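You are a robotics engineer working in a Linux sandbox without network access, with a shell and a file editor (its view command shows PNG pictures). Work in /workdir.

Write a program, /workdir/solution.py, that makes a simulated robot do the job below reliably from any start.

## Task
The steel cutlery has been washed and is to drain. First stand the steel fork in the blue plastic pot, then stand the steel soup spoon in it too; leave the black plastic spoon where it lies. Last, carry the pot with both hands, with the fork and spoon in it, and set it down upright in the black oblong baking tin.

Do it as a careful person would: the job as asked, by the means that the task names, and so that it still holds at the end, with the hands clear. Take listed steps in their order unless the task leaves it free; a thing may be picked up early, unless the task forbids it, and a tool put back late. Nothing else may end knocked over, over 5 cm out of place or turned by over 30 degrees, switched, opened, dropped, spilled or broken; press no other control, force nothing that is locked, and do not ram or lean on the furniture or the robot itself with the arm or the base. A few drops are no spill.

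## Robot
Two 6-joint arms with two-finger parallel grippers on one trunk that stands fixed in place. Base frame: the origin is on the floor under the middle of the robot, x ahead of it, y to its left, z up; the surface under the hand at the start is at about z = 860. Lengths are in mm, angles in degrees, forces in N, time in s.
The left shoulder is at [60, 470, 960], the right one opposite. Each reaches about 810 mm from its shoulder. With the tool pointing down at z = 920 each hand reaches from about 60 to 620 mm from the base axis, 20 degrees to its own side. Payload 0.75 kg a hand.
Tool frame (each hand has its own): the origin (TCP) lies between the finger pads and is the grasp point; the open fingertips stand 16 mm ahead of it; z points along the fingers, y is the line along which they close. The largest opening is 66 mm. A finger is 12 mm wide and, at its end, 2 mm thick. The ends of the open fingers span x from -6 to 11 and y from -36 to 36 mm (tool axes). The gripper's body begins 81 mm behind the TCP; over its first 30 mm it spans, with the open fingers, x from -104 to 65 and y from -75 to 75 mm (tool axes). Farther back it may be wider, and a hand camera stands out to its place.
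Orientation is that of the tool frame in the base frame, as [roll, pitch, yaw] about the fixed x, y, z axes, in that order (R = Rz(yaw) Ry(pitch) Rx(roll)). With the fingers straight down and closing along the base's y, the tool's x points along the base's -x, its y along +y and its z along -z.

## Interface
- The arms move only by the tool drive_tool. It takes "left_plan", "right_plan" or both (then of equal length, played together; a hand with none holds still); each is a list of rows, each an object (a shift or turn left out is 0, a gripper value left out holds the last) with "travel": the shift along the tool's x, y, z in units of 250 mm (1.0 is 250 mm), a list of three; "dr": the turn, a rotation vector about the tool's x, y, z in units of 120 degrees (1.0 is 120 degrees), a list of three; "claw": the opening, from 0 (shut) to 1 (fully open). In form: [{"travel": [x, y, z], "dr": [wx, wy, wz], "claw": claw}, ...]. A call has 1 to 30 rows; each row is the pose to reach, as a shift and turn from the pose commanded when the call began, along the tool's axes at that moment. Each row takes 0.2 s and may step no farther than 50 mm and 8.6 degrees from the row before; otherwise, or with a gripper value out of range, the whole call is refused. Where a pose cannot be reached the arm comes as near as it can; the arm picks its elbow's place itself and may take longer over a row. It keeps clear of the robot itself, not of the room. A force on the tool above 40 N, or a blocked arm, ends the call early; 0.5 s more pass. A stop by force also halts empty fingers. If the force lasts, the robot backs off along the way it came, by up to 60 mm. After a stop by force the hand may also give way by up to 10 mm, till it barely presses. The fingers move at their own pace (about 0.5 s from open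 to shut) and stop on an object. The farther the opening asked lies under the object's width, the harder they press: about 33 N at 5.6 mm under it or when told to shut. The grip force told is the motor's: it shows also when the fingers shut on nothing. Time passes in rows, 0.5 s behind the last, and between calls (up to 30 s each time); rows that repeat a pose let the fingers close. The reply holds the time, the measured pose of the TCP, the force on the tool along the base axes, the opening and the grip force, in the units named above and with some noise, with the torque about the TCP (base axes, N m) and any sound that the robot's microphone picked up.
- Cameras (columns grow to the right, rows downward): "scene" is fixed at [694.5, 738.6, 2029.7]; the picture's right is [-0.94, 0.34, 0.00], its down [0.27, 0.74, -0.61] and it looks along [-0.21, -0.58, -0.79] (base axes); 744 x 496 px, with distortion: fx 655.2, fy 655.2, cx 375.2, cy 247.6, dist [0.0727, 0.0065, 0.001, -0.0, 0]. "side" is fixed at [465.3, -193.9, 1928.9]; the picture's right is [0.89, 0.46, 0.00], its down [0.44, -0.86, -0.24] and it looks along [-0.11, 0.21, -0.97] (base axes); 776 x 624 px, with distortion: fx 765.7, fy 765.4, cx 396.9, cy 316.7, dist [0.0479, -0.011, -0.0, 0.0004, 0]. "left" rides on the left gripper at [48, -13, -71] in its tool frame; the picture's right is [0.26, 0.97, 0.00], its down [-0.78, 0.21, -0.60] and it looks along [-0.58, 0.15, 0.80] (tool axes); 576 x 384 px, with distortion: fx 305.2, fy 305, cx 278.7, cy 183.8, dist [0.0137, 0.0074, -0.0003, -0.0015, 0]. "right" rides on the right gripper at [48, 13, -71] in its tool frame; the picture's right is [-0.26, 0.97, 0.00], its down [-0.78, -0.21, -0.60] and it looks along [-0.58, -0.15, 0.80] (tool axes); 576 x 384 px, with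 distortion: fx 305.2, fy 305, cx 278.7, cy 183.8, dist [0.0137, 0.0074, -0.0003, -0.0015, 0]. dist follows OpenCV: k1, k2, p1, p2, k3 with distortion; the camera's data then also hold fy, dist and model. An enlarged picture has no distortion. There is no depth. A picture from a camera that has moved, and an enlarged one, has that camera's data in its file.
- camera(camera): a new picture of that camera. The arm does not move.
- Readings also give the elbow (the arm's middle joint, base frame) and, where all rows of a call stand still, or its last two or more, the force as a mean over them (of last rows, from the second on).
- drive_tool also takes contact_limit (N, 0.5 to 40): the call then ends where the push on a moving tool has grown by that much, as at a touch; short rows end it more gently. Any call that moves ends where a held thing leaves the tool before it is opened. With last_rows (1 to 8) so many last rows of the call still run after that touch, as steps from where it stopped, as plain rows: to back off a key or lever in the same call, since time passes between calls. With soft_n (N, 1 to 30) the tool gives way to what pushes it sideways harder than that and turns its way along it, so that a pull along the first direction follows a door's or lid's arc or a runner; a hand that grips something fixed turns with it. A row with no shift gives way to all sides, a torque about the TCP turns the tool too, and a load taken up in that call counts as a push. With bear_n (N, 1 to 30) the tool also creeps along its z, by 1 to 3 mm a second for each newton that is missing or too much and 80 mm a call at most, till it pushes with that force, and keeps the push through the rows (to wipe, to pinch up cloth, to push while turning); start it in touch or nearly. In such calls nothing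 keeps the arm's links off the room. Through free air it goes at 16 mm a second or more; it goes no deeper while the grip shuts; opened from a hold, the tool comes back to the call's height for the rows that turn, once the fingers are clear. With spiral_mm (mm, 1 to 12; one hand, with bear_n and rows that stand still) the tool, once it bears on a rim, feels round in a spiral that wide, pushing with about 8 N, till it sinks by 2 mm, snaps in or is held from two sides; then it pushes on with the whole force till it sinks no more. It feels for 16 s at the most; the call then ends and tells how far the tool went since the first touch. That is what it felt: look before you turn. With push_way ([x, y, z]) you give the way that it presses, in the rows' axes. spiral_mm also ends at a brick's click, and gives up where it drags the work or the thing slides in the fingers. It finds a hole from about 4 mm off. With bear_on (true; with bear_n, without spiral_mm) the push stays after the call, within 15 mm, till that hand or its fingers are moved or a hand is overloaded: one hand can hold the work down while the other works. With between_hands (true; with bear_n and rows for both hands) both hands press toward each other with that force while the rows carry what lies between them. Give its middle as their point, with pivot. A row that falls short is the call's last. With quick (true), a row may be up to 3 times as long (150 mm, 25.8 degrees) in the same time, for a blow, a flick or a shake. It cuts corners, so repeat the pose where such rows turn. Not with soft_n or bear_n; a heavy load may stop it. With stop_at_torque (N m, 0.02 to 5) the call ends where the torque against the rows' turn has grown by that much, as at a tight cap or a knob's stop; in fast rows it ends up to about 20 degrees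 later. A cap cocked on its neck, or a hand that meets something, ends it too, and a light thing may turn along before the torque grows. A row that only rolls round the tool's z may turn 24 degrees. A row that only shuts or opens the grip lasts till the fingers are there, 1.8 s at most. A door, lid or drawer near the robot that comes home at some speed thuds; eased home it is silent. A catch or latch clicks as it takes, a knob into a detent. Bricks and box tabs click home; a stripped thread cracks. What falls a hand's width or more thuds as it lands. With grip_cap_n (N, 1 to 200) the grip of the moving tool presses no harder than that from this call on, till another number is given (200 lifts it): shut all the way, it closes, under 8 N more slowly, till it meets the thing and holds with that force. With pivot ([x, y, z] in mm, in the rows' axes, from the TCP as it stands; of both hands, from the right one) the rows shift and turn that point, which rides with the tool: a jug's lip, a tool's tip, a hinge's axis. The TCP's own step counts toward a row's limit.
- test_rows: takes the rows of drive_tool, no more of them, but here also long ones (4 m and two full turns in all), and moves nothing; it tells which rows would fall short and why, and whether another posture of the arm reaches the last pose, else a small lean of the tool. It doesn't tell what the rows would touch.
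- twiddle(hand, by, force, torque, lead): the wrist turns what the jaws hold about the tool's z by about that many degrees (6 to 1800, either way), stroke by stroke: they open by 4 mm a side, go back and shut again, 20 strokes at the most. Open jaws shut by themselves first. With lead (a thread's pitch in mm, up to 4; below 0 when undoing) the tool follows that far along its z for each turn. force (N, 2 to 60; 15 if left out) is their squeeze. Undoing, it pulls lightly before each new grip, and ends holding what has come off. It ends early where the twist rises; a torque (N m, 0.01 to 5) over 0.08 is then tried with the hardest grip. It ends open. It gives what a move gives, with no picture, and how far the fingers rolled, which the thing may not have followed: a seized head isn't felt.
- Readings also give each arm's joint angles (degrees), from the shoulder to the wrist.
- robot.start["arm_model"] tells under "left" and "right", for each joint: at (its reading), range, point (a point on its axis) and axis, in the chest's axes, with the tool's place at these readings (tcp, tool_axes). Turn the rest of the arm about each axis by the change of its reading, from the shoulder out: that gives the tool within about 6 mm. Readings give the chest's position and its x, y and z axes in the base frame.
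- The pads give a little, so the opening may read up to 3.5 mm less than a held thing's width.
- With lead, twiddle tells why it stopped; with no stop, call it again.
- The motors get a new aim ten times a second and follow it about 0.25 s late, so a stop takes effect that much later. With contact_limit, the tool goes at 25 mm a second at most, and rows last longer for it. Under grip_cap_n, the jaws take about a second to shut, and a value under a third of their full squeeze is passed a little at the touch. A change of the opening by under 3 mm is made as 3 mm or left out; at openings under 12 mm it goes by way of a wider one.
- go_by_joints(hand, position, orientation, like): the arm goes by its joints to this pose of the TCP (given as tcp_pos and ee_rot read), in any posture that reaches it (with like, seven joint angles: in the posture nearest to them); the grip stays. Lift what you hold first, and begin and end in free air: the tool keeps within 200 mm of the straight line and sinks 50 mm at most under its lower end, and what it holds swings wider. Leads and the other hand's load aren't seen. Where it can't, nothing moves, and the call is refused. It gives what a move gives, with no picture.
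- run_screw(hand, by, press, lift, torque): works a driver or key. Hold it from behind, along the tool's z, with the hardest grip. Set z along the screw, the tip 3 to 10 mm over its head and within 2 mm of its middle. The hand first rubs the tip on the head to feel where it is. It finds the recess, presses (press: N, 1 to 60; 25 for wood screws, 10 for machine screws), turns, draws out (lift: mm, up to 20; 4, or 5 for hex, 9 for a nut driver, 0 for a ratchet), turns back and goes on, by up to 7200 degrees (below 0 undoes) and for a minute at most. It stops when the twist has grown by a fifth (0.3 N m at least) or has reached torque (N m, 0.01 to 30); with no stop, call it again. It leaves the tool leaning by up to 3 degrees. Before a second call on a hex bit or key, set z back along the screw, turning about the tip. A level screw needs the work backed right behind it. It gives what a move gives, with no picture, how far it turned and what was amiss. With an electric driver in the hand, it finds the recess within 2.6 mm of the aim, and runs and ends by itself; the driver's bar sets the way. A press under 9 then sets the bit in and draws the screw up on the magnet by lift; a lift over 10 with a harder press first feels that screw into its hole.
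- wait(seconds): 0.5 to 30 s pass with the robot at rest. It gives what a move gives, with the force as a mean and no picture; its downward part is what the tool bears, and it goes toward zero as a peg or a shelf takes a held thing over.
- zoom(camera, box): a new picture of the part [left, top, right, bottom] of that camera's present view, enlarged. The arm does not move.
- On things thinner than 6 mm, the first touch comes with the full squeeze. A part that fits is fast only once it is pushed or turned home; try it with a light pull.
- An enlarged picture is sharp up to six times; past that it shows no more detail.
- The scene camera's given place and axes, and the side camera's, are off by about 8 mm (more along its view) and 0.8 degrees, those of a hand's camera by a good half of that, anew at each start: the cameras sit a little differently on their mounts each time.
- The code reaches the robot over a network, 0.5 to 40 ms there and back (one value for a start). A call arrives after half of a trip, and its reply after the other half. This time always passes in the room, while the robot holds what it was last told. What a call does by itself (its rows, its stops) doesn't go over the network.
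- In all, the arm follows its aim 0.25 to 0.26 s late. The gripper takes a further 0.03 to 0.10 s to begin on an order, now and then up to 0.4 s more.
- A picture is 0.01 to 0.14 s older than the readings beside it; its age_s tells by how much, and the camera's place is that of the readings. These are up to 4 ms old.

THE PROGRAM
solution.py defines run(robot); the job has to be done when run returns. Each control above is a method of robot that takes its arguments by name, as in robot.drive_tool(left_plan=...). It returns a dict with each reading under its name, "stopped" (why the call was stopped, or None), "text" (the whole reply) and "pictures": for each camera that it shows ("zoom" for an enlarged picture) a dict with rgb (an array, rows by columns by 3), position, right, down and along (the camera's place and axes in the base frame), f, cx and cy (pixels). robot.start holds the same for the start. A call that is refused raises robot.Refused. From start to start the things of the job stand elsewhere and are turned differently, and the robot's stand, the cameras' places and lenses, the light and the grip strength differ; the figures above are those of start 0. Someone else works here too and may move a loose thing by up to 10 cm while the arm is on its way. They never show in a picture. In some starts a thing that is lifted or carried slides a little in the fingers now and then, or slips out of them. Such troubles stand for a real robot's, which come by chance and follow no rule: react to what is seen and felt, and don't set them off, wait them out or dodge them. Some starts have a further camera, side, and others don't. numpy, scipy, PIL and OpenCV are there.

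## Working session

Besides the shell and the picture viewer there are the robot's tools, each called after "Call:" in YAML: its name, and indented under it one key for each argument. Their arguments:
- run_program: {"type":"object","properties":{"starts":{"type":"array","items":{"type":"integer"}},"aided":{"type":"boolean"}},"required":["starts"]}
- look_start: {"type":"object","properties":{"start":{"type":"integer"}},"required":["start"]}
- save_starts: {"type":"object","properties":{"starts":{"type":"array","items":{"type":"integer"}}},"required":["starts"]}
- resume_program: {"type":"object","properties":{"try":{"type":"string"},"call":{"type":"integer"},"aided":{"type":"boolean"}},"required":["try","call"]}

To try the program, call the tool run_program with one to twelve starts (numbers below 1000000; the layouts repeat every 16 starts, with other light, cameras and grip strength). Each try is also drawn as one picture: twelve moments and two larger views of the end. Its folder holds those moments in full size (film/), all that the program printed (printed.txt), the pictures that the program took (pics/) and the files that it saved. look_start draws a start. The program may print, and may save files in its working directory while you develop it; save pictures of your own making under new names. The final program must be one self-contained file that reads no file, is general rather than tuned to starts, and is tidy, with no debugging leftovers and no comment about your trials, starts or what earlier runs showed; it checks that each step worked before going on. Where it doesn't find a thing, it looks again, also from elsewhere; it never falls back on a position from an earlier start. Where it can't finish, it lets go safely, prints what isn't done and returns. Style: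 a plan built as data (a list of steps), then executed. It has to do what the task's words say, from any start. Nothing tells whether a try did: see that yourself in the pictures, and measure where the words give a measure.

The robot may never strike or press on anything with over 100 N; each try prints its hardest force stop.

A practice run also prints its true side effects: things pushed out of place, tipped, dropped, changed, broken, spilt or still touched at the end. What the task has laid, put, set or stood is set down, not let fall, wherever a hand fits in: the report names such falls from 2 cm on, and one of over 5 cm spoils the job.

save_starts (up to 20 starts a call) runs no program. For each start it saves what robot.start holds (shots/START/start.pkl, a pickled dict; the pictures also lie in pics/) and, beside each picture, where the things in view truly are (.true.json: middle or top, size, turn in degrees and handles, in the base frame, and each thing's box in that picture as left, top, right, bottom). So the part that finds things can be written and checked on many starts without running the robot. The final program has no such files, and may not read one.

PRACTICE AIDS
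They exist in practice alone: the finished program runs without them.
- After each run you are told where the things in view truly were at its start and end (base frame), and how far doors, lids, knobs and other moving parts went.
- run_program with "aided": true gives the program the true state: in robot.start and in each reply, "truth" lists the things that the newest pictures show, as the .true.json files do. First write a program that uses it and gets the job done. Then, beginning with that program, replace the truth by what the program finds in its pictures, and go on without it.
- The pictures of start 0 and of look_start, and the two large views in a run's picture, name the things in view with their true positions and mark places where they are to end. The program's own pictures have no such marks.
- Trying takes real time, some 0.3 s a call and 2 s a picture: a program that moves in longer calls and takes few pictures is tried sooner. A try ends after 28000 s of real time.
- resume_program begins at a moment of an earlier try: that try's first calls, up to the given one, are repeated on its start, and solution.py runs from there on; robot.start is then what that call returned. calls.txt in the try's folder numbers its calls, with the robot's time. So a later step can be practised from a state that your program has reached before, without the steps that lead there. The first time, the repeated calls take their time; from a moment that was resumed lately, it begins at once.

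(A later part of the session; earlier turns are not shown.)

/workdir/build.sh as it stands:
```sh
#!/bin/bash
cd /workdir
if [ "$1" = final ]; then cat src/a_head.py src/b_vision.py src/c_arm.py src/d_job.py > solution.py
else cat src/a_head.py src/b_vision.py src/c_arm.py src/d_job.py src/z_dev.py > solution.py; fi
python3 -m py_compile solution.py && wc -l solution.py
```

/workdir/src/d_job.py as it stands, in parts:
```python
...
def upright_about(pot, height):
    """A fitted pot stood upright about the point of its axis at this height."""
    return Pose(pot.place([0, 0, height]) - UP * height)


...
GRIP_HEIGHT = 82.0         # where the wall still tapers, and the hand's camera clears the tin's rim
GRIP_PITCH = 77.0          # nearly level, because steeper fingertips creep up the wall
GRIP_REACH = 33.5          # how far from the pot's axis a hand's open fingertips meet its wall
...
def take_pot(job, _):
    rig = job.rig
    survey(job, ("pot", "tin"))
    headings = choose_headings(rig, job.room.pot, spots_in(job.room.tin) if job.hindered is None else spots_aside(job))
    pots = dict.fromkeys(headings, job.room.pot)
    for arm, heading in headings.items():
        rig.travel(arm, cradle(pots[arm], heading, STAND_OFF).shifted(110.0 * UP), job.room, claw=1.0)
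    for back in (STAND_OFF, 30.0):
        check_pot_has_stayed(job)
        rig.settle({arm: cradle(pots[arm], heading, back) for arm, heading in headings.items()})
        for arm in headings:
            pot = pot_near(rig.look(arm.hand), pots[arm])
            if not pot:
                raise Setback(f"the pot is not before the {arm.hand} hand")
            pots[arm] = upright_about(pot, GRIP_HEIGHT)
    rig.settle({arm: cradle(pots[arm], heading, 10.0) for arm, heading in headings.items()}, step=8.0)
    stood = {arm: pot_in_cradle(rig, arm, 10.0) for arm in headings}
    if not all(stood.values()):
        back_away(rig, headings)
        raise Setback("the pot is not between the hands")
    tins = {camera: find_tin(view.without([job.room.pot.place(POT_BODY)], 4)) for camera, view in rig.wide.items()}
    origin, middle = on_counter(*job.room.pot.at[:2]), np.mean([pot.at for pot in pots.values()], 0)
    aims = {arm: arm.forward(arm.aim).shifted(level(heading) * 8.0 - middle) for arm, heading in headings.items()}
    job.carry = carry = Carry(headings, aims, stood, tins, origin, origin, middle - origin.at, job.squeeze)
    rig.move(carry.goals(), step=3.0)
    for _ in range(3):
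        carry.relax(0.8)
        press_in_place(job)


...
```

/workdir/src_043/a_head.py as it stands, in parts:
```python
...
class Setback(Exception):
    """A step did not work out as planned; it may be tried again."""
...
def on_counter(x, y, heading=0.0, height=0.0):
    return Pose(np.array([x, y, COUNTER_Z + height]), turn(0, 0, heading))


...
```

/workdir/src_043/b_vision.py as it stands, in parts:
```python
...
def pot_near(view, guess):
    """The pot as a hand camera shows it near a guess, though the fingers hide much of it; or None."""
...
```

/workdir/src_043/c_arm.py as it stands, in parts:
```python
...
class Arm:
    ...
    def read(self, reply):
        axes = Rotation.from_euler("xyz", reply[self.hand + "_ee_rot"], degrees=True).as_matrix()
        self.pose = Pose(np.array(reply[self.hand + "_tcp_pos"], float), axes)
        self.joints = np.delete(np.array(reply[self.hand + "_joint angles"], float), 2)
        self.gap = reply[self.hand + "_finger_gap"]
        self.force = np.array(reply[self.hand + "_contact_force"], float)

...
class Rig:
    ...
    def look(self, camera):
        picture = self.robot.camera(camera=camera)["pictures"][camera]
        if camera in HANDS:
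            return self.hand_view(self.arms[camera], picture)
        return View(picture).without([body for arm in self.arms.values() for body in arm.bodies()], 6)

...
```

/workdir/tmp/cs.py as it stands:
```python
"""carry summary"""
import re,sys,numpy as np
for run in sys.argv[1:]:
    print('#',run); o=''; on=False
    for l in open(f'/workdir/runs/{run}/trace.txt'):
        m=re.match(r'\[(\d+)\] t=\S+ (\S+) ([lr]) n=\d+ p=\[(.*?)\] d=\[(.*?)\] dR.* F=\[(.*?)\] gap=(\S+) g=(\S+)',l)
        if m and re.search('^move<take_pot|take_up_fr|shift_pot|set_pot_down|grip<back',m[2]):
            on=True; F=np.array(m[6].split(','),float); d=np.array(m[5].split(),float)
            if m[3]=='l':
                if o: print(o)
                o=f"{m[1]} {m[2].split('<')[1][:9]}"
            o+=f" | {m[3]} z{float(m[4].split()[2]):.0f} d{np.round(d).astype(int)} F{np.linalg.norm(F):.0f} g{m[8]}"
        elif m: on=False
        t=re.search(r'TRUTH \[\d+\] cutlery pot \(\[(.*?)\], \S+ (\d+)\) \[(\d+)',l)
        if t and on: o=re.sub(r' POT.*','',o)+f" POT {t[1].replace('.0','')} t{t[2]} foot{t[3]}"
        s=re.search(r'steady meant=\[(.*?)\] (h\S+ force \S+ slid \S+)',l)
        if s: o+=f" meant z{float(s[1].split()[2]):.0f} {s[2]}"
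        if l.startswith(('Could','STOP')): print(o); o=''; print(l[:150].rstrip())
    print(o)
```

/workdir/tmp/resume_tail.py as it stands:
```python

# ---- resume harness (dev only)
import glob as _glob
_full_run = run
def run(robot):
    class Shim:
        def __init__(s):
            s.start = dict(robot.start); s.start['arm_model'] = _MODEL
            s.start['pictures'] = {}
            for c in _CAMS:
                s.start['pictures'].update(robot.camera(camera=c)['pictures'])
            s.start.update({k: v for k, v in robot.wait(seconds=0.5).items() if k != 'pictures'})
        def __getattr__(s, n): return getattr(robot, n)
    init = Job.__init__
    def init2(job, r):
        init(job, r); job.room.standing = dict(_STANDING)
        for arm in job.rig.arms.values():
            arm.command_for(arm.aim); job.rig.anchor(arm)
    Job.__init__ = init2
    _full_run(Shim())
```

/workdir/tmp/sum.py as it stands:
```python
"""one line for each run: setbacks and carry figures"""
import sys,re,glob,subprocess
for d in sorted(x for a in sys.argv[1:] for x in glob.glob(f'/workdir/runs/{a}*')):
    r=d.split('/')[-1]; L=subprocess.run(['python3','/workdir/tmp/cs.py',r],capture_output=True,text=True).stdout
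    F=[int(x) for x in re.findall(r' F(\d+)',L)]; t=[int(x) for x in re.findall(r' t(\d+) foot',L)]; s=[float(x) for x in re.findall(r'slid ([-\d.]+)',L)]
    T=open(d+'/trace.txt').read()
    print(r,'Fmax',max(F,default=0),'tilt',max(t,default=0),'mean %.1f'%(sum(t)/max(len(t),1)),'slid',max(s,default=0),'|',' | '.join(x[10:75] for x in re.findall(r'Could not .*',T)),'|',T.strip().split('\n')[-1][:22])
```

```bash
cd /workdir && python3 tmp/sum.py 044; python3 tmp/cs.py 044_start48 044_start12 044_start7 | cut -c1-220
```

```text
044_start11 Fmax 28 tilt 13 mean 9.2 slid 6.2 | lift the pot: it has slid between the fingers. | The pot stands in the 
044_start12 Fmax 31 tilt 10 mean 8.7 slid 6.1 | lift the pot: it has slid between the fingers. | The pot stands in the 
044_start42 Fmax 28 tilt 4 mean 1.8 slid 0.0 | take the pot in both hands: the pot is not before the right hand. | The pot stands in the 
044_start47 Fmax 29 tilt 5 mean 1.9 slid 0.0 |  | The pot stands in the 
044_start48 Fmax 31 tilt 8 mean 6.7 slid 7.1 | lift the pot: it has slid between the fingers. | The pot stands in the 
044_start7 Fmax 30 tilt 14 mean 11.4 slid 7.1 | lift the pot: it has slid between the fingers. | The pot stands in the 
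# 044_start48
162 take_pot | l z953 d[ 1  0 -1] F13 g0.1 | r z959 d[ 0 -1  0] F15 g0.0
166 take_up_f | l z954 d[ 1  0 -3] F13 g1.3 | r z960 d[ 1  0 -3] F16 g0.1
167 take_up_f | l z955 d[ 0  0 -4] F16 g0.7 | r z960 d[ 0  0 -5] F13 g0.1
168 take_up_f | l z959 d[ 0  0 -2] F16 g0.8 | r z961 d[ 0  0 -6] F15 g0.0
169 shift_pot | l z965 d[-1  0 -3] F15 g1.2 | r z967 d[-1  0 -7] F15 g0.2 POT 374, 58, 926 t5 foot863 meant z867 h0 force 0.5 slid 0.0
172 shift_pot | l z973 d[ 0  0 -3] F15 g1.0 | r z976 d[-1  0 -8] F17 g0.2 POT 377, 58, 933 t8 foot868 meant z869 h0 force 4.6 slid 7.1
Could not lift the pot: it has slid between the fingers.
176 shift_pot | l z981 d[ 0  0 -2] F14 g1.4 | r z984 d[-1  0 -8] F16 g0.7 POT 377, 58, 941 t8 foot876 meant z879 h0 force 3.3 slid 7.1
179 shift_pot | l z990 d[ 0  0 -4] F17 g0.8 | r z994 d[-1  0 -9] F19 g0.1 POT 376, 57, 950 t8 foot886 meant z891 h0 force 0.1 slid 7.1
182 shift_pot | l z1006 d[ 0  0 -4] F17 g1.8 | r z1012 d[-1  0 -8] F18 g0.1 POT 376, 56, 968 t7 foot904 meant z908 h0 force 1.2 slid 7.1
185 shift_pot | l z1012 d[-1  0 -4] F17 g1.8 | r z1020 d[-1  0 -6] F16 g0.0 POT 376, 55, 975 t7 foot911 meant z915 h0 force 1.2 slid 7.1
188 shift_pot | l z1014 d[-2  0 -2] F20 g0.9 | r z1024 d[-3  0 -1] F24 g0.0 POT 401, 52, 978 t7 foot913 meant z915 h0 force 4.2 slid 7.1
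191 shift_pot | l z1012 d[-2  0 -3] F20 g1.3 | r z1022 d[-2  0 -1] F25 g0.3 POT 428, 51, 975 t7 foot910 meant z915 h0 force 1.7 slid 7.1
194 shift_pot | l z1011 d[ 0  0 -4] F22 g1.2 | r z1020 d[-1  1 -1] F27 g0.3 POT 455, 50, 974 t7 foot910 meant z915 h0 force 0.7 slid 7.1
197 shift_pot | l z1011 d[ 0  1 -4] F23 g1.3 | r z1020 d[0 0 1] F28 g0.2 POT 481, 47, 974 t7 foot910 meant z915 h0 force 0.9 slid 7.1
200 shift_pot | l z1010 d[-1  1 -5] F22 g1.3 | r z1020 d[-2  1  0] F28 g0.2 POT 505, 45, 973 t7 foot909 meant z915 h0 force 0.3 slid 7.1
203 shift_pot | l z1010 d[-1  1 -6] F24 g1.4 | r z1019 d[-1  1  0] F29 g0.1 POT 532, 43, 973 t7 foot909 meant z915 h0 force -0.4 slid 7.1
206 shift_pot | l z1011 d[-1  1 -6] F25 g1.7 | r z1020 d[-2  1  2] F30 g0.4 POT 557, 40, 974 t7 foot909 meant z915 h0 force 0.4 slid 7.1
209 shift_pot | l z1010 d[ 0  1 -7] F28 g1.0 | r z1019 d[-1  1  2] F30 g0.4 POT 585, 38, 973 t7 foot908 meant z915 h0 force -0.2 slid 7.1
213 shift_pot | l z1005 d[ 0  0 -4] F11 g0.9 | r z1013 d[0 0 3] F11 g0.9 POT 584, 38, 967 t7 foot904 meant z908 h0 force 1.7 slid 7.1
216 shift_pot | l z997 d[ 0  1 -4] F12 g1.1 | r z1004 d[0 0 3] F11 g0.4 POT 583, 39, 958 t6 foot896 meant z900 h0 force 1.0 slid 7.1
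220 shift_pot | l z987 d[ 1  0 -3] F12 g0.8 | r z992 d[1 0 1] F11 g0.2 POT 584, 40, 948 t6 foot885 meant z890 h0 force 0.4 slid 7.1
223 shift_pot | l z979 d[-1 -1 -1] F13 g1.0 | r z980 d[ 0  0 -2] F9 g0.0 POT 581, 41, 938 t7 foot873 meant z880 h0 force -0.2 slid 7.1
227 shift_pot | l z975 d[ 0 -1  1] F13 g0.9 | r z978 d[ 0 -1 -1] F11 g0.0 POT 581, 40, 935 t7 foot870 meant z876 h0 force 0.8 slid 7.1
230 shift_pot | l z969 d[ 0  0 -1] F24 g1.7 | r z973 d[ 0  0 -1] F9 g0.4 POT 582, 39, 929 t6 foot865 meant z872 h0 force -0.3 slid 7.1
233 shift_pot | l z965 d[ 0 -1 -1] F14 g1.1 | r z969 d[ 0 -1 -2] F31 g0.1 POT 582, 38, 925 t6 foot862 meant z868 h0 force -0.1 slid 7.1
236 shift_pot | l z964 d[ 0 -1  3] F12 g1.4 | r z969 d[ 0 -1  2] F27 g0.6 POT 582, 39, 925 t6 foot862 meant z864 h0 force 3.6 slid 7.1
239 shift_pot | l z963 d[ 1 -1  8] F13 g1.3 | r z969 d[ 1 -1  7] F25 g0.0 POT 583, 39, 925 t5 foot863 meant z860 h0 force 7.3 slid 7.1
# 044_start12
163 take_pot | l z951 d[0 1 0] F12 g0.0 | r z961 d[ 1 -1  0] F19 g0.1
167 take_up_f | l z952 d[ 1  0 -2] F16 g0.1 | r z962 d[ 1  0 -2] F11 g0.1
168 take_up_f | l z953 d[ 0  0 -3] F17 g0.0 | r z962 d[ 0  0 -4] F14 g0.0
169 take_up_f | l z954 d[ 1 -1 -2] F15 g0.0 | r z964 d[ 1  0 -4] F11 g0.1
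170 shift_pot | l z960 d[ 0  0 -3] F15 g0.1 | r z970 d[-1  0 -6] F12 g0.0 POT 385, 178, 925 t5 foot861 meant z861 h0 force 5.9 slid 6.1
Could not lift the pot: it has slid between the fingers.
174 take_up_f | l z962 d[ 1  0 -1] F10 g0.1 | r z972 d[ 1  0 -3] F16 g0.0
175 take_up_f | l z962 d[ 0  0 -3] F16 g0.0 | r z973 d[ 0  0 -5] F12 g0.0
176 take_up_f | l z964 d[ 0  0 -3] F18 g0.1 | r z974 d[ 0  0 -4] F11 g0.0
177 shift_pot | l z971 d[ 0  0 -4] F17 g0.1 | r z978 d[ 0  0 -7] F14 g0.0 POT 385, 179, 934 t7 foot869 meant z868 h0 force 7.7 slid 6.1
180 shift_pot | l z977 d[ 0  0 -3] F18 g0.0 | r z984 d[ 0  0 -8] F15 g0.1 POT 385, 179, 939 t7 foot874 meant z878 h0 force 3.7 slid 6.1
183 shift_pot | l z986 d[ 1  0 -4] F17 g0.0 | r z995 d[ 0  0 -7] F14 g0.1 POT 386, 177, 950 t7 foot884 meant z890 h0 force 1.6 slid 6.1
186 shift_pot | l z1002 d[ 0  0 -3] F16 g0.1 | r z1011 d[ 0  0 -7] F15 g0.1 POT 386, 177, 965 t9 foot897 meant z906 h0 force 0.3 slid 6.1
189 shift_pot | l z1010 d[ 0  0 -3] F17 g0.0 | r z1020 d[ 0  0 -7] F13 g0.0 POT 386, 178, 974 t9 foot906 meant z915 h0 force 0.4 slid 6.1
192 shift_pot | l z1012 d[-1  0 -2] F17 g0.0 | r z1023 d[-1  0 -4] F27 g0.2 POT 411, 169, 976 t9 foot909 meant z915 h-2 force 2.5 slid 6.1
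195 shift_pot | l z1011 d[ 0  0 -2] F17 g0.1 | r z1023 d[-1  0 -2] F29 g0.0 POT 437, 161, 975 t10 foot908 meant z915 h-4 force 1.4 slid 6.1
198 shift_pot | l z1009 d[-1  0 -3] F19 g0.4 | r z1022 d[-1  0 -2] F27 g0.4 POT 463, 153, 974 t10 foot907 meant z915 h-6 force 0.4 slid 6.1
201 shift_pot | l z1009 d[ 0  0 -3] F19 g0.0 | r z1022 d[-1  0 -2] F25 g0.2 POT 490, 145, 974 t10 foot907 meant z915 h-8 force 0.3 slid 6.1
204 shift_pot | l z1010 d[-1  0 -3] F19 g0.5 | r z1021 d[-1  0 -2] F29 g0.2 POT 515, 138, 974 t10 foot906 meant z915 h-9 force -0.4 slid 6.1
207 shift_pot | l z1010 d[-1  0 -3] F20 g0.3 | r z1020 d[-1  0 -2] F30 g0.1 POT 541, 130, 974 t9 foot907 meant z915 h-11 force 0.1 slid 6.1
210 shift_pot | l z1011 d[ 0  1 -2] F22 g0.2 | r z1020 d[-1  1 -2] F31 g0.0 POT 567, 123, 974 t9 foot907 meant z915 h-13 force 0.7 slid 6.1
213 shift_pot | l z1010 d[ 0  0 -3] F24 g0.4 | r z1019 d[-1  0 -3] F31 g0.0 POT 593, 115, 974 t9 foot907 meant z915 h-15 force -0.3 slid 6.1
217 shift_pot | l z1003 d[ 0  0 -3] F12 g0.0 | r z1011 d[ 0  0 -3] F8 g0.1 POT 593, 114, 966 t9 foot899 meant z908 h-15 force -0.4 slid 6.1
220 shift_pot | l z996 d[ 1  0 -2] F10 g0.1 | r z1006 d[ 1  0 -1] F10 g0.8 POT 593, 113, 959 t9 foot892
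224 shift_pot | l z987 d[ 0  0 -2] F13 g0.3 | r z996 d[0 0 0] F9 g0.2 POT 592, 114, 950 t9 foot883 meant z890 h-15 force 1.5 slid 6.1
227 shift_pot | l z978 d[ 0  0 -1] F14 g0.0 | r z984 d[ 0  0 -1] F10 g0.7 POT 591, 115, 940 t9 foot873 meant z880 h-15 force 1.2 slid 6.1
231 shift_pot | l z973 d[ 0  1 -2] F13 g0.6 | r z979 d[ 0  1 -1] F9 g0.2 POT 591, 115, 935 t9 foot868 meant z876 h-15 force 0.4 slid 6.1
234 shift_pot | l z969 d[-1  0 -2] F14 g0.1 | r z971 d[ 0  0 -3] F10 g0.0 POT 590, 115, 930 t9 foot864 meant z872 h-15 force -1.0 slid 6.1
237 shift_pot | l z966 d[-1  1 -1] F22 g0.0 | r z969 d[ 0  1 -2] F7 g0.0 POT 591, 114, 927 t9 foot861 meant z868 h-15 force 0.4 slid 6.1
240 shift_pot | l z966 d[0 0 3] F13 g0.1 | r z968 d[0 0 0] F7 g0.1 POT 591, 114, 927 t9 foot862 meant z864 h-15 force 4.3 slid 6.1
243 shift_pot | l z965 d[1 0 8] F16 g0.7 | r z967 d[1 0 6] F8 g0.2 POT 591, 114, 927 t8 foot862 meant z860 h-15 force 8.2 slid 6.1
# 044_start7
166 take_pot | l z954 d[1 2 0] F13 g0.2 | r z934 d[1 0 1] F12 g0.0
170 take_up_f | l z956 d[2 1 0] F14 g0.3 | r z934 d[ 2  1 -2] F13 g0.0
171 take_up_f | l z957 d[2 0 1] F14 g1.1 | r z934 d[ 2  1 -4] F15 g0.0
172 take_up_f | l z958 d[2 0 2] F13 g1.1 | r z935 d[ 1  1 -5] F17 g0.2
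173 take_up_f | l z958 d[2 0 2] F13 g1.3 | r z936 d[ 2  1 -7] F17 g0.0
174 shift_pot | l z964 d[0 0 1] F15 g0.7 | r z943 d[ 1  0 -7] F15 g0.1 POT 359, 50, 924 t10 foot858 meant z860 h0 force 5.8 slid 7.1
Could not lift the pot: it has slid between the fingers.
178 take_up_f | l z966 d[ 1 -1  4] F10 g1.0 | r z943 d[ 2  0 -7] F15 g0.2
179 take_up_f | l z967 d[ 1 -1  2] F14 g0.7 | r z944 d[ 1  0 -8] F19 g0.0
180 take_up_f | l z970 d[ 0 -1  2] F15 g1.6 | r z947 d[ 1  0 -8] F17 g0.2
181 shift_pot | l z977 d[-1 -1  2] F14 g1.0 | r z954 d[ 0  0 -8] F16 g0.1 POT 356, 51, 936 t10 foot868 meant z867 h0 force 11.1 slid 7.1
184 shift_pot | l z979 d[ 0 -1  2] F14 g1.3 | r z955 d[  0  -1 -11] F19 g0.2 POT 356, 52, 938 t11 foot870 meant z876 h0 force 3.6 slid 7.1
187 shift_pot | l z988 d[ 0 -1  2] F15 g1.4 | r z965 d[  0  -1 -12] F20 g0.0 POT 356, 53, 947 t11 foot879 meant z888 h0 force 1.3 slid 7.1
190 shift_pot | l z1001 d[0 0 2] F15 g1.5 | r z979 d[  1   0 -13] F21 g0.0 POT 356, 54, 961 t11 foot893 meant z903 h0 force -0.3 slid 7.1
193 shift_pot | l z1010 d[ 1  0 -1] F17 g1.0 | r z997 d[ 2 -1 -9] F18 g0.1 POT 356, 48, 974 t11 foot907 meant z915 h0 force 0.5 slid 7.1
196 shift_pot | l z1011 d[ 1 -1 -1] F20 g1.7 | r z1002 d[ 2 -2 -3] F24 g0.2 POT 382, 57, 976 t13 foot907 meant z915 h-2 force 2.4 slid 7.1
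199 shift_pot | l z1009 d[ 0  0 -2] F19 g0.7 | r z999 d[ 1 -1 -4] F26 g0.2 POT 407, 69, 974 t13 foot906 meant z915 h-4 force -0.4 slid 7.1
202 shift_pot | l z1012 d[0 0 0] F19 g1.0 | r z996 d[ 0  0 -5] F28 g0.1 POT 431, 83, 975 t11 foot908 meant z915 h-6 force 0.8 slid 7.1
205 shift_pot | l z1011 d[ 0 -2 -1] F18 g1.8 | r z996 d[ 1 -2 -6] F27 g0.3 POT 457, 91, 974 t11 foot907 meant z915 h-8 force -0.1 slid 7.1
208 shift_pot | l z1011 d[-1 -1  0] F19 g1.6 | r z996 d[ 0 -1 -6] F29 g0.2 POT 481, 103, 974 t12 foot906 meant z915 h-9 force 0.2 slid 7.1
211 shift_pot | l z1010 d[ 1 -1  0] F19 g1.8 | r z996 d[ 1 -2 -7] F29 g0.0 POT 509, 112, 974 t12 foot905 meant z915 h-11 force -0.3 slid 7.1
214 shift_pot | l z1012 d[-1 -3  3] F19 g1.8 | r z995 d[ 0 -2 -9] F28 g0.1 POT 533, 123, 974 t13 foot903 meant z915 h-13 force 0.6 slid 7.1
217 shift_pot | l z1010 d[ 0 -2  4] F21 g0.9 | r z996 d[  1  -2 -11] F30 g0.5 POT 558, 134, 972 t14 foot900 meant z915 h-15 force 0.1 slid 7.1
221 shift_pot | l z999 d[2 0 3] F15 g1.4 | r z990 d[  2  -2 -11] F8 g0.1 POT 558, 132, 964 t11 foot896 meant z908 h-15 force -0.6 slid 7.1
224 shift_pot | l z989 d[2 0 1] F14 g1.4 | r z986 d[ 2 -2 -9] F7 g0.1 POT 556, 129, 957 t9 foot892 meant z900 h-15 force 0.2 slid 7.1
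228 shift_pot | l z978 d[1 0 0] F12 g1.4 | r z981 d[ 1 -2 -4] F7 g0.0 POT 554, 125, 949 t12 foot879 meant z890 h-15 force 1.5 slid 7.1
231 shift_pot | l z967 d[ 1 -1 -2] F14 g1.3 | r z968 d[ 0 -1 -4] F15 g0.1 POT 555, 127, 937 t12 foot868
235 shift_pot | l z966 d[ 1 -1  0] F16 g1.6 | r z959 d[-1 -1 -9] F27 g0.1 POT 557, 132, 932 t11 foot866 meant z876 h-15 force -2.2 slid 7.1
238 shift_pot | l z964 d[ 1 -1  1] F22 g1.2 | r z957 d[ 0  0 -8] F19 g0.1 POT 558, 131, 930 t11 foot864 meant z872 h-15 force -0.5 slid 7.1
241 shift_pot | l z961 d[ 1 -1  2] F13 g1.1 | r z956 d[ 0  0 -6] F6 g0.0 POT 558, 130, 928 t11 foot862 meant z868 h-15 force 1.9 slid 7.1
244 shift_pot | l z960 d[ 2 -1  5] F15 g1.6 | r z955 d[ 1 -1 -1] F8 g0.0 POT 558, 129, 928 t11 foot861 meant z864 h-15 force 5.3 slid 7.1
```

```bash
cd /workdir && cat mkres.sh; cat tmp/tl.py; for r in 7 12 48 11 42 47; do echo $r $(grep -B8 -m1 "== take the pot in both" runs/044_start$r/trace.txt | grep -o "^ *\[[0-9]*\]" | tail -1); done; python3 tmp/tl.py 044_start7 044_start12 044_start48 044_start11 044_start42 044_start47
```

```text
#!/bin/bash
# mkres.sh RUN : dev build that begins with both pieces standing
./build.sh >/dev/null
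python3 - "$1" "${2:-{\"fork\": 0, \"spoon\": 0\}}" <<'P' >> solution.py
import pickle,sys,json
start,log=pickle.load(open(f'runs/{sys.argv[1]}/log.pkl','rb'))
print('_MODEL =',repr(json.loads(json.dumps(start['arm_model'],default=lambda o:o.tolist()))))
print('_CAMS =',list(start['pictures'])); print("_STANDING =",sys.argv[2])
print(open('tmp/resume_tail.py').read())
P
python3 -m py_compile solution.py
exec(open('/workdir/tmp/lib.py').read())
import re
for run in sys.argv[1:]:
    start,log=load(run); T=open(f'runs/{run}/trace.txt').read(); T=T[T.index('== take the pot in both'):]
    ns=[int(n) for n in re.findall(r'\[(\d+)\] best_of (?:pot_near|pot_in_cradle)',T)][:6]
    o={'left':'','right':''}; rig=Rig(FR(start))
    for n in ns:
        v,_=view_at(start,log,n,rig); h=log[n][1]['camera']; arm=rig.arms[h]
        m=re.search(rf'\[{n}\] best_of .*-> <\[(.*?)\]',T)
        if not m: continue
        g=Pose(np.array(m[1].split(),float))
        f=fit_outline(v,g,body_border(POT_BODY),pot_edge,(8,8,8,10,10,.01),(9,5,3,2,1.5,1.5),(0,0,70))
        t=f.pose.inverse().then(arm.pose); 
        o[h]+=f" ({np.degrees(np.arcsin(t.axes[2,2]-0))-np.degrees(np.arcsin(arm.pose.axes[2,2])):+.1f},{np.degrees(np.arcsin(t.axes[2,1])):+.1f} s{f.support:.2f})"
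    print(run,'L',o['left'],'R',o['right'])
7 [142]
12 [142]
48 [141]
11 [154]
42 [132]
47 [140]
044_start7 L  (-7.0,+2.9 s0.85) (-4.3,+4.8 s0.96) (-3.6,+4.3 s0.95) R  (+2.0,+7.1 s0.95) (+0.3,+7.6 s0.92) (-0.7,+7.5 s0.85)
044_start12 L  (-4.6,+1.6 s0.97) (-4.5,+1.2 s0.93) (-3.2,-0.2 s0.84) R  (-4.6,+0.4 s0.92) (-4.8,-0.4 s0.92) (-5.1,-0.5 s0.90)
044_start48 L  (-5.4,-0.0 s0.81) (-5.8,+0.4 s0.93) (-5.2,+0.9 s0.86) R  (-4.8,+1.8 s0.92) (-5.1,+0.1 s0.91) (-5.5,-0.0 s0.85)
044_start11 L  (-0.8,+2.0 s0.84) (-1.7,+0.3 s0.86) (-1.1,+0.7 s0.88) R  (-2.9,+2.4 s0.93) (-3.9,+2.1 s0.97) (-4.4,+2.2 s0.91)
044_start42 L  (-6.9,-1.2 s0.92) (-8.2,-1.5 s0.86) (-6.7,-0.1 s0.86) R  (-0.5,+2.6 s0.98) (-0.3,+3.1 s0.77)
044_start47 L  (-3.5,-4.7 s0.89) (-3.6,-3.6 s0.86) (-2.7,-3.3 s0.81) R  (-5.5,-0.7 s0.94) (-4.2,-3.1 s0.93) (-4.1,-2.1 s0.87)
```

```bash
cd /workdir && cp -r src src_044 && python3 - <<'EOF'
p='src/d_job.py'; s=open(p).read()
s=s.replace('''            pot = pot_near(rig.look(arm.hand), pots[arm])
            if not pot:
                raise Setback(f"the pot is not before the {arm.hand} hand")
            pots[arm] = upright_about(pot, GRIP_HEIGHT)
''','''            pots[arm] = pot_near(rig.look(arm.hand), pots[arm])        # its seeming tilt is the hand's true one
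            if not pots[arm]:
                raise Setback(f"the pot is not before the {arm.hand} hand")
''')
s=s.replace('''    origin, middle = on_counter(*job.room.pot.at[:2]), np.mean([pot.at for pot in pots.values()], 0)
''','''    origin = on_counter(*job.room.pot.at[:2])
    middle = np.mean([upright_about(pot, GRIP_HEIGHT).at for pot in pots.values()], 0)
''')
s=s.replace("GRIP_PITCH = 77.0","GRIP_PITCH = 74.0")
open(p,'w').write(s)
EOF
cat tmp/resume_tail.py; ./mkres.sh 044_start7; grep -B3 -A3 -m1 "== take the pot in both" runs/044_start7/trace.txt | cut -c1-150; sed -n 140,146p runs/044_start7/calls.txt | cut -c1-150
```

```text
# ---- resume harness (dev only)
import glob as _glob
_full_run = run
def run(robot):
    class Shim:
        def __init__(s):
            s.start = dict(robot.start); s.start['arm_model'] = _MODEL
            s.start['pictures'] = {}
            for c in _CAMS:
                s.start['pictures'].update(robot.camera(camera=c)['pictures'])
            s.start.update({k: v for k, v in robot.wait(seconds=0.5).items() if k != 'pictures'})
        def __getattr__(s, n): return getattr(robot, n)
    init = Job.__init__
    def init2(job, r):
        init(job, r); job.room.standing = dict(_STANDING)
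        for arm in job.rig.arms.values():
            arm.command_for(arm.aim); job.rig.anchor(arm)
    Job.__init__ = init2
    _full_run(Shim())
   [142] recognise  ['spoon'] -> None
   [142] survey  [] -> {pot: <[339.9  40.4 860. ] h0 t0.0>, tin: <[586.7 161.4 860. ] h114 t0.0>}
   [142] new_over_rim  [] -> 893.06
== take the pot in both hands
   [144] best_of find_pot 1.00/1.00 [] -> <[339.9  40.3 860. ] h0 t0.0>
   [144] find_pot  [] -> <[339.9  40.3 860. ] h0 t0.0>
   [144] survey  [] -> {pot: <[339.9  40.3 860. ] h0 t0.0>, tin: <[586.7 161.4 860. ] h114 t0.0>}
140 191.3 s zoom
141 191.7 s zoom
142 192.1 s zoom
143 192.6 s camera
144 192.6 s camera
145 200.7 s drive_tool
146 205.4 s drive_tool
```

Call:
resume_program:
  try: "044_start7"
  call: 142
  aided: true

```text
start 7: the program ran to its end; ended at 333 s after 130 calls; force stops 0; side effects: none; picture: runs/045_start7/film.png
truly, at the start (base frame, mm): fork middle [281.0, 168.0, 863.0], turned -171.0 degrees; cutlery pot middle [353.0, 50.0, 918.0], turned -90.0 degrees; soup spoon middle [319.0, -172.0, 863.0], turned -15.0 degrees; pie tin middle [596.0, 170.0, 877.0], turned -67.0 degrees; salad spoon middle [323.0, 350.0, 863.0], turned -90.0 degrees
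truly, at the end (base frame, mm): fork middle [577.0, 111.0, 945.0], turned 169.0 degrees; cutlery pot middle [558.0, 110.0, 922.0], turned -84.0 degrees; soup spoon middle [575.0, 100.0, 948.0], turned 179.0 degrees; pie tin middle [596.0, 170.0, 877.0], turned -67.0 degrees; salad spoon middle [323.0, 350.0, 863.0], turned -90.0 degrees
truly, parts that move: utensil drawer slides from 0 (shut) to 351 (open) mm: 0 at the start, 0 to 0 on the way, 0 at the end; towel drawer slides from 0 (shut) to 351 (open) mm: 0 at the start, 0 to 0 on the way, 0 at the end; cutlery drawer slides from 0 (shut) to 351 (open) mm: 0 at the start, 0 to 0 on the way, 0 at the end
[125] The pot stands in the tin with the fork and the spoon in it.
```

```bash
cd /workdir && python3 tmp/sum.py 045; python3 tmp/cs.py 045_start7 | cut -c1-170;  python3 tmp/tl.py 045_start7; grep "pot_near\|pot_in_cradle" runs/045_start7/trace.txt | head -8; ./mkres.sh 044_start12
```

```text
045_start7 Fmax 27 tilt 10 mean 2.9 slid 0.0 |  | The pot stands in the 
# 045_start7
27 take_pot | l z944 d[0 1 1] F14 g0.1 | r z931 d[1 0 0] F14 g0.1
31 take_up_f | l z944 d[-1 -2 -2] F14 g1.4 | r z933 d[2 0 0] F15 g0.4
32 take_up_f | l z947 d[-1 -2 -2] F14 g1.4 | r z934 d[ 1  0 -1] F14 g0.4
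33 take_up_f | l z948 d[-1 -2 -1] F13 g1.6 | r z934 d[ 1  0 -4] F16 g0.0
34 take_up_f | l z948 d[-1 -2  0] F13 g1.2 | r z935 d[ 1  0 -6] F16 g0.1
35 shift_pot | l z953 d[-1 -2 -2] F13 g1.2 | r z942 d[ 2  0 -5] F17 g0.4 POT 351, 45, 927 t0 foot869 meant z867 h0 force 3.3 slid 0.0
38 shift_pot | l z961 d[-1 -1 -2] F15 g1.5 | r z951 d[ 1 -1 -4] F15 g0.1 POT 351, 48, 935 t1 foot877 meant z876 h0 force 2.3 slid 0.0
41 shift_pot | l z971 d[-1  0 -3] F14 g1.0 | r z962 d[ 0  0 -4] F14 g0.2 POT 350, 49, 945 t2 foot886 meant z888 h0 force 0.4 slid 0.0
44 shift_pot | l z986 d[ 0  0 -3] F15 g1.3 | r z976 d[ 2  0 -5] F15 g0.6 POT 352, 50, 960 t1 foot901 meant z903 h0 force -0.0 slid 0.0
47 shift_pot | l z998 d[ 1  0 -3] F15 g1.0 | r z988 d[ 2  0 -4] F15 g0.0 POT 351, 50, 973 t1 foot914 meant z915 h0 force 0.3 slid 0.0
50 shift_pot | l z1000 d[-1 -1 -1] F19 g1.3 | r z991 d[ 1 -1 -2] F24 g0.2 POT 376, 57, 975 t1 foot915 meant z915 h0 force 2.2 slid 0.0
53 shift_pot | l z997 d[-1 -2 -2] F18 g1.3 | r z990 d[ 2 -2 -2] F24 g0.0 POT 402, 65, 973 t2 foot913 meant z915 h0 force 0.1 slid 0.0
56 shift_pot | l z997 d[-2 -2 -3] F19 g1.1 | r z989 d[ 0 -2 -2] F24 g0.1 POT 427, 74, 972 t1 foot913 meant z915 h0 force -0.1 slid 0.0
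59 shift_pot | l z997 d[-2 -1 -2] F19 g1.0 | r z989 d[ 0 -1 -2] F25 g0.1 POT 453, 84, 973 t1 foot914 meant z915 h0 force 0.4 slid 0.0
62 shift_pot | l z998 d[-2 -2 -1] F18 g1.0 | r z990 d[ 1 -2 -2] F24 g0.2 POT 479, 92, 972 t4 foot911 meant z915 h0 force 0.7 slid 0.0
65 shift_pot | l z996 d[-2 -2 -2] F20 g1.5 | r z988 d[ 1 -1 -4] F25 g0.4 POT 505, 100, 971 t3 foot910 meant z915 h0 force -0.4 slid 0.0
68 shift_pot | l z994 d[-2 -2 -2] F21 g1.6 | r z990 d[ 0 -1 -4] F26 g0.3 POT 531, 108, 970 t3 foot909 meant z915 h0 force -0.2 slid 0.0
71 shift_pot | l z993 d[-2 -2 -2] F22 g1.2 | r z990 d[ 0  0 -4] F27 g0.1 POT 557, 116, 969 t3 foot907 meant z915 h0 force -1.0 slid 0.0
75 shift_pot | l z985 d[-1 -1 -2] F10 g1.5 | r z984 d[ 0  0 -5] F11 g0.3 POT 557, 116, 961 t2 foot902 meant z908 h0 force -0.5 slid 0.0
78 shift_pot | l z979 d[0 0 0] F11 g0.8 | r z980 d[ 0  0 -3] F8 g0.4 POT 557, 114, 956 t2 foot897 meant z900 h0 force 1.8 slid 0.0
82 shift_pot | l z965 d[ 0  0 -2] F11 g1.8 | r z975 d[0 0 3] F8 g0.2 POT 556, 111, 948 t9 foot882 meant z890 h0 force 3.4 slid 0.0
85 shift_pot | l z953 d[ 0 -1 -4] F12 g1.5 | r z963 d[0 0 4] F8 g0.2 POT 555, 110, 936 t10 foot869 meant z880 h0 force 2.9 slid 0.0
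89 shift_pot | l z948 d[ 0  1 -5] F12 g1.3 | r z955 d[-1  1  3] F10 g0.3 POT 555, 111, 930 t8 foot865 meant z876 h0 force 0.9 slid 0.0
92 shift_pot | l z945 d[ 0  2 -6] F24 g1.9 | r z949 d[0 2 3] F10 g0.1 POT 556, 111, 925 t6 foot862 meant z872 h0 force -0.0 slid 0.0
95 shift_pot | l z945 d[ 1  2 -2] F20 g1.5 | r z947 d[0 2 5] F9 g0.4 POT 556, 111, 924 t4 foot863 meant z868 h0 force 2.8 slid 0.0
98 shift_pot | l z944 d[2 0 2] F12 g1.6 | r z942 d[2 0 6] F9 g0.0 POT 558, 111, 922 t0 foot864 meant z864 h0 force 3.9 slid 0.0
101 shift_pot | l z944 d[2 0 8] F13 g1.5 | r z939 d[2 0 9] F12 g0.2 POT 558, 110, 922 t0 foot864 meant z860 h0 force 7.4 slid 0.0
   [15] best_of pot_near 0.65/0.80 0.65/0.79 0.65/0.77 [] -> <[341.9  32.  862. ] h-0 t7.3>
   [16] best_of pot_near 0.47/0.56 0.42/0.94 0.47/0.55 [] -> <[336.7  44.5 836.9] h0 t7.0>
   [20] best_of pot_near 0.46/0.89 0.46/0.89 0.46/0.88 [] -> <[341.8  33.9 862.3] h-0 t6.6>
   [21] best_of pot_near 0.47/0.88 0.47/0.87 0.47/0.88 [] -> <[333.8  47.7 840.9] h0 t7.1>
   [25] best_of pot_in_cradle 0.41/0.88 0.40/0.91 [] -> <[337.6  40.7 861.9] h-90 t5.6>
   [26] best_of pot_in_cradle 0.39/0.81 0.39/0.79 [] -> <[334.7  44.8 842.5] h69 t7.0>
   [36] best_of pot_in_cradle 0.38/0.93 0.39/0.87 [] -> <[336.6  35.5 870.6] h-90 t5.1>
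   [37] best_of pot_in_cradle 0.34/0.85 0.31/0.46 [] -> <[339.7  39.9 855.1] h69 t10.5>[ WARN:0@0.314] global loadsave.cpp:275 findDecoder imread_('runs/045_start7/pics/000_scene.png'): can't open/read file: check file path/integrity
Traceback (most recent call last):
  File "/workdir/tmp/tl.py", line 4, in <module>
    start,log=load(run); T=open(f'runs/{run}/trace.txt').read(); T=T[T.index('== take the pot in both'):]
              ~~~~^^^^^
  File "<string>", line 9, in load
  File "<string>", line 8, in <lambda>
TypeError: 'NoneType' object is not subscriptable
```

Call:
resume_program:
  try: "044_start12"
  call: 142
  aided: true

```text
start 12: the program ran to its end; ended at 310 s after 132 calls; force stops 0; side effects: none; picture: runs/046_start12/film.png
truly, at the start (base frame, mm): fork middle [294.0, 230.0, 863.0], turned -90.0 degrees; cutlery pot middle [381.0, 177.0, 918.0], turned -123.0 degrees; soup spoon middle [271.0, -64.0, 863.0], turned -112.0 degrees; pie tin middle [632.0, 204.0, 877.0], turned -82.0 degrees; salad spoon middle [324.0, 400.0, 863.0], turned -90.0 degrees
truly, at the end (base frame, mm): fork middle [608.0, 107.0, 948.0], turned 141.0 degrees; cutlery pot middle [588.0, 122.0, 922.0], turned -153.0 degrees; soup spoon middle [600.0, 110.0, 947.0], turned 144.0 degrees; pie tin middle [632.0, 204.0, 877.0], turned -82.0 degrees; salad spoon middle [324.0, 400.0, 863.0], turned -90.0 degrees
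truly, parts that move: cutlery drawer slides from 0 (shut) to 351 (open) mm: 0 at the start, 0 to 0 on the way, 0 at the end; utensil drawer slides from 0 (shut) to 351 (open) mm: 0 at the start, 0 to 0 on the way, 0 at the end
[127] The pot stands in the tin with the fork and the spoon in it.
```

```bash
cd /workdir && python3 tmp/sum.py 046; python3 tmp/cs.py 046_start12 | cut -c1-170; grep "pot_near\|pot_in_cradle" runs/046_start12/trace.txt | head -8; ./mkres.sh 044_start48
```

```text
046_start12 Fmax 28 tilt 13 mean 4.3 slid 0.0 |  | The pot stands in the 
# 046_start12
24 take_pot | l z956 d[1 1 0] F12 g0.1 | r z962 d[ 0 -1  0] F21 g0.1
28 take_up_f | l z957 d[ 0  0 -2] F18 g0.2 | r z962 d[ 0  0 -3] F12 g0.3
29 take_up_f | l z958 d[ 0  0 -3] F18 g0.0 | r z962 d[ 0  0 -5] F13 g0.5
30 take_up_f | l z959 d[ 1  0 -2] F17 g0.3 | r z962 d[ 0  0 -7] F14 g0.2
31 take_up_f | l z959 d[ 1  0 -2] F16 g0.1 | r z962 d[  0   0 -10] F14 g0.1
32 take_up_f | l z960 d[ 1  0 -1] F15 g0.2 | r z963 d[  0   0 -12] F15 g0.3
33 take_up_f | l z961 d[1 0 0] F14 g0.1 | r z964 d[  0   0 -13] F15 g0.6
34 shift_pot | l z968 d[0 0 0] F17 g0.2 | r z972 d[  0   0 -12] F15 g0.2 POT 382, 174, 929 t1 foot870 meant z867 h0 force 1.1 slid 0.0
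37 shift_pot | l z976 d[ 1 -1  0] F15 g0.5 | r z981 d[  0  -1 -12] F14 g0.0 POT 382, 174, 937 t1 foot878 meant z876 h0 force 0.4 slid 0.0
40 shift_pot | l z987 d[ 0  0 -1] F15 g0.3 | r z992 d[  0  -1 -12] F13 g0.2 POT 382, 175, 948 t0 foot890 meant z888 h0 force -0.1 slid 0.0
43 shift_pot | l z1002 d[ 0  0 -2] F14 g0.0 | r z1009 d[  0   0 -10] F14 g0.1 POT 382, 175, 964 t1 foot906 meant z903 h0 force 0.3 slid 0.0
46 shift_pot | l z1013 d[ 0  1 -2] F15 g0.2 | r z1020 d[  0   0 -10] F14 g0.3 POT 383, 175, 976 t1 foot917 meant z915 h0 force 0.8 slid 0.0
49 shift_pot | l z1015 d[-1  0  1] F19 g0.1 | r z1023 d[-1  0 -8] F27 g0.4 POT 407, 168, 978 t2 foot918 meant z915 h-4 force 2.1 slid 0.0
52 shift_pot | l z1014 d[ 0 -1 -1] F17 g0.0 | r z1023 d[ 0  0 -6] F23 g0.1 POT 434, 159, 977 t3 foot917 meant z915 h-7 force -0.6 slid 0.0
55 shift_pot | l z1014 d[-2  0 -1] F18 g0.1 | r z1023 d[-1  0 -5] F28 g0.3 POT 460, 150, 978 t3 foot917 meant z915 h-11 force -0.1 slid 0.0
58 shift_pot | l z1016 d[-1  0 -1] F18 g0.1 | r z1025 d[ 0  1 -3] F16 g0.6 POT 487, 142, 980 t3 foot919 meant z915 h-15 force 1.8 slid 0.0
61 shift_pot | l z1015 d[-1  0 -2] F19 g0.7 | r z1023 d[-1  0 -3] F27 g0.3 POT 511, 134, 978 t2 foot918 meant z915 h-19 force -0.1 slid 0.0
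64 shift_pot | l z1015 d[-1  0 -3] F19 g0.2 | r z1022 d[-1  0 -2] F27 g0.3 POT 538, 127, 979 t2 foot919 meant z915 h-22 force -0.0 slid 0.0
67 shift_pot | l z1015 d[-1  0 -4] F20 g0.1 | r z1021 d[-2  1 -2] F28 g0.4 POT 563, 119, 979 t2 foot920 meant z915 h-26 force -0.5 slid 0.0
70 shift_pot | l z1016 d[-1  0 -4] F23 g0.4 | r z1021 d[-1  1 -2] F27 g0.1 POT 589, 112, 979 t2 foot920 meant z915 h-30 force -0.4 slid 0.0
74 shift_pot | l z1011 d[ 0  1 -3] F11 g0.2 | r z1016 d[-1  1  1] F7 g0.3 POT 590, 112, 974 t2 foot915 meant z908 h-30 force 1.7 slid 0.0
77 shift_pot | l z1003 d[ 0  0 -3] F10 g0.5 | r z1008 d[0 1 2] F7 g0.4 POT 590, 111, 965 t1 foot907 meant z900 h-30 force 1.3 slid 0.0
81 shift_pot | l z992 d[ 0  0 -4] F10 g0.1 | r z995 d[0 0 1] F7 g0.1 POT 589, 112, 954 t1 foot896 meant z890 h-30 force 0.1 slid 0.0
84 shift_pot | l z984 d[-1  0 -3] F11 g0.3 | r z985 d[ 0 -1  1] F10 g0.6 POT 589, 114, 944 t4 foot882
88 shift_pot | l z984 d[-1 -2  2] F12 g0.4 | r z973 d[ 0  0 -6] F6 g0.1 POT 587, 117, 941 t13 foot872 meant z876 h-30 force 0.7 slid 0.0
91 shift_pot | l z978 d[-1 -1  2] F13 g0.8 | r z968 d[ 0  0 -7] F22 g0.1 POT 588, 116, 935 t12 foot867 meant z872 h-30 force -0.7 slid 0.0
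94 shift_pot | l z975 d[ 0 -1  3] F12 g0.2 | r z965 d[ 0 -1 -8] F19 g0.2 POT 589, 115, 932 t11 foot864 meant z868 h-30 force -0.2 slid 0.0
97 shift_pot | l z971 d[ 0 -1  5] F12 g0.1 | r z961 d[  0  -1 -10] F8 g0.2 POT 589, 115, 928 t11 foot860 meant z864 h-30 force -0.0 slid 0.0
100 shift_pot | l z970 d[ 1 -1 10] F13 g0.2 | r z961 d[ 1 -1 -7] F13 g0.4 POT 589, 115, 928 t11 foot860 meant z860 h-30 force 4.0 slid 0.0
103 shift_pot | l z970 d[ 1 -1 16] F16 g0.3 | r z961 d[ 2 -2 -2] F6 g0.0 POT 590, 114, 928 t10 foot860 meant z856 h-30 force 7.7 slid 0.0
   [14] best_of pot_near 0.53/0.79 0.49/0.48 0.53/0.79 [] -> <[381.7 166.4 866.8] h-0 t1.0>
   [15] best_of pot_near 0.74/0.97 0.70/0.68 0.74/0.97 [] -> <[394.2 180.1 878.1] h-0 t4.3>
   [19] best_of pot_near 0.45/0.81 0.42/0.45 0.45/0.82 [] -> <[381.2 168.3 867.1] h0 t0.5>
   [20] best_of pot_near 0.47/0.93 0.47/0.93 0.47/0.92 [] -> <[392.3 181.4 878. ] h0 t5.1>
   [22] best_of pot_in_cradle 0.38/0.83 0.34/0.39 [] -> <[380.8 169.6 867.3] h-50 t0.3>
   [23] best_of pot_in_cradle 0.38/0.95 0.37/0.98 [] -> <[391.6 180.8 877.1] h90 t5.5>
   [35] best_of pot_in_cradle 0.40/0.78 0.40/0.80 [] -> <[382.2 170.6 872.9] h-50 t0.9>
   [36] best_of pot_in_cradle 0.34/0.87 0.29/0.53 [] -> <[392.2 178.6 887.9] h90 t6.4>
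```

Call:
resume_program:
  try: "044_start48"
  call: 141
  aided: true

```text
start 48: the program ran to its end; ended at 331 s after 129 calls; force stops 0; side effects: none; picture: runs/047_start48/film.png
truly, at the start (base frame, mm): fork middle [294.0, 180.0, 863.0], turned -90.0 degrees; cutlery pot middle [372.0, 57.0, 918.0], turned -92.0 degrees; soup spoon middle [368.0, -143.0, 863.0], turned -97.0 degrees; pie tin middle [631.0, 47.0, 877.0], turned 99.0 degrees; salad spoon middle [324.0, 350.0, 863.0], turned -90.0 degrees
truly, at the end (base frame, mm): fork middle [600.0, 46.0, 947.0], turned 172.0 degrees; cutlery pot middle [580.0, 39.0, 922.0], turned -84.0 degrees; soup spoon middle [591.0, 56.0, 946.0], turned -140.0 degrees; pie tin middle [631.0, 47.0, 877.0], turned 99.0 degrees; salad spoon middle [324.0, 350.0, 863.0], turned -90.0 degrees
truly, parts that move: cutlery drawer slides from 0 (shut) to 351 (open) mm: 0 at the start, 0 to 0 on the way, 0 at the end; utensil drawer slides from 0 (shut) to 351 (open) mm: 0 at the start, 0 to 0 on the way, 0 at the end
[124] The pot stands in the tin with the fork and the spoon in it.
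```

```bash
cd /workdir && ./mkres.sh 044_start11
```

```text
(no output)
```

Call:
resume_program:
  try: "044_start11"
  call: 154
  aided: true

```text
start 11: the program ran to its end; ended at 340 s after 142 calls; force stops 0; side effects: none; picture: runs/048_start11/film.png
truly, at the start (base frame, mm): fork middle [288.0, 234.0, 863.0], turned -28.0 degrees; cutlery pot middle [275.0, 99.0, 918.0], turned 23.0 degrees; soup spoon middle [320.0, -155.0, 863.0], turned 169.0 degrees; pie tin middle [636.0, 95.0, 877.0], turned -88.0 degrees; salad spoon middle [352.0, 400.0, 863.0], turned -90.0 degrees
truly, at the end (base frame, mm): fork middle [596.0, 48.0, 945.0], turned 148.0 degrees; cutlery pot middle [575.0, 52.0, 922.0], turned 6.0 degrees; soup spoon middle [589.0, 65.0, 946.0], turned -144.0 degrees; pie tin middle [636.0, 95.0, 877.0], turned -88.0 degrees; salad spoon middle [352.0, 400.0, 863.0], turned -90.0 degrees
truly, parts that move: utensil drawer slides from 0 (shut) to 351 (open) mm: 0 at the start, 0 to 0 on the way, 0 at the end; cutlery drawer slides from 0 (shut) to 351 (open) mm: 0 at the start, 0 to 0 on the way, 0 at the end
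[53] Could not set the pot down in the tin: it has slid between the fingers.
[137] The pot stands in the tin with the fork and the spoon in it.
```

```bash
cd /workdir && ./mkres.sh 044_start42
```

```text
(no output)
```

Call:
resume_program:
  try: "044_start42"
  call: 132
  aided: true

```text
start 42: the program ran to its end; ended at 306 s after 122 calls; force stops 0; side effects: none; picture: runs/049_start42/film.png
truly, at the start (base frame, mm): fork middle [303.0, 180.0, 863.0], turned -90.0 degrees; cutlery pot middle [386.0, 129.0, 918.0], turned -17.0 degrees; soup spoon middle [427.0, -106.0, 863.0], turned 92.0 degrees; pie tin middle [605.0, 119.0, 877.0], turned -90.0 degrees; salad spoon middle [333.0, 350.0, 863.0], turned -90.0 degrees; drinking bottle cap middle [600.0, 510.0, 1077.0], turned -90.0 degrees
truly, at the end (base frame, mm): fork middle [566.0, 94.0, 946.0], turned -174.0 degrees; cutlery pot middle [547.0, 80.0, 922.0], turned -19.0 degrees; soup spoon middle [565.0, 85.0, 947.0], turned -151.0 degrees; pie tin middle [605.0, 119.0, 877.0], turned -90.0 degrees; salad spoon middle [333.0, 350.0, 863.0], turned -90.0 degrees
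truly, parts that move: cutlery drawer slides from 0 (shut) to 351 (open) mm: 0 at the start, 0 to 0 on the way, 0 at the end; utensil drawer slides from 0 (shut) to 351 (open) mm: 0 at the start, 0 to 0 on the way, 0 at the end
[117] The pot stands in the tin with the fork and the spoon in it.
```

```bash
cd /workdir && ./mkres.sh 044_start47
```

```text
(no output)
```

Call:
resume_program:
  try: "044_start47"
  call: 140
  aided: true

```text
start 47: the program ran to its end; ended at 336 s after 132 calls; force stops 0; side effects: none; picture: runs/050_start47/film.png
truly, at the start (base frame, mm): fork middle [289.0, 191.0, 863.0], turned -169.0 degrees; cutlery pot middle [386.0, -48.0, 918.0], turned -153.0 degrees; soup spoon middle [244.0, 46.0, 863.0], turned 77.0 degrees; pie tin middle [611.0, -80.0, 877.0], turned -95.0 degrees; salad spoon middle [347.0, 350.0, 863.0], turned -90.0 degrees
truly, at the end (base frame, mm): fork middle [568.0, -77.0, 947.0], turned 140.0 degrees; cutlery pot middle [559.0, -55.0, 922.0], turned -149.0 degrees; soup spoon middle [575.0, -66.0, 946.0], turned 138.0 degrees; pie tin middle [611.0, -80.0, 877.0], turned -95.0 degrees; salad spoon middle [347.0, 350.0, 863.0], turned -90.0 degrees
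truly, parts that move: cutlery drawer slides from 0 (shut) to 351 (open) mm: 0 at the start, 0 to 0 on the way, 0 at the end; utensil drawer slides from 0 (shut) to 351 (open) mm: 0 at the start, 0 to 0 on the way, 0 at the end; towel drawer slides from 0 (shut) to 351 (open) mm: 0 at the start, 0 to 0 on the way, 0 at the end
[48] Could not lift the pot: it has slid between the fingers.
[127] The pot stands in the tin with the fork and the spoon in it.
```

```bash
cd /workdir && python3 tmp/sum.py 045 046 047 048 049 050
```

```text
045_start7 Fmax 27 tilt 10 mean 2.9 slid 0.0 |  | The pot stands in the 
046_start12 Fmax 28 tilt 13 mean 4.3 slid 0.0 |  | The pot stands in the 
047_start48 Fmax 29 tilt 10 mean 7.6 slid 0.0 |  | The pot stands in the 
048_start11 Fmax 29 tilt 11 mean 7.7 slid 36.0 | set the pot down in the tin: it has slid between the fingers. | The pot stands in the 
049_start42 Fmax 26 tilt 4 mean 2.0 slid 0.0 |  | The pot stands in the 
050_start47 Fmax 28 tilt 17 mean 12.7 slid 6.4 | lift the pot: it has slid between the fingers. | The pot stands in the 
```

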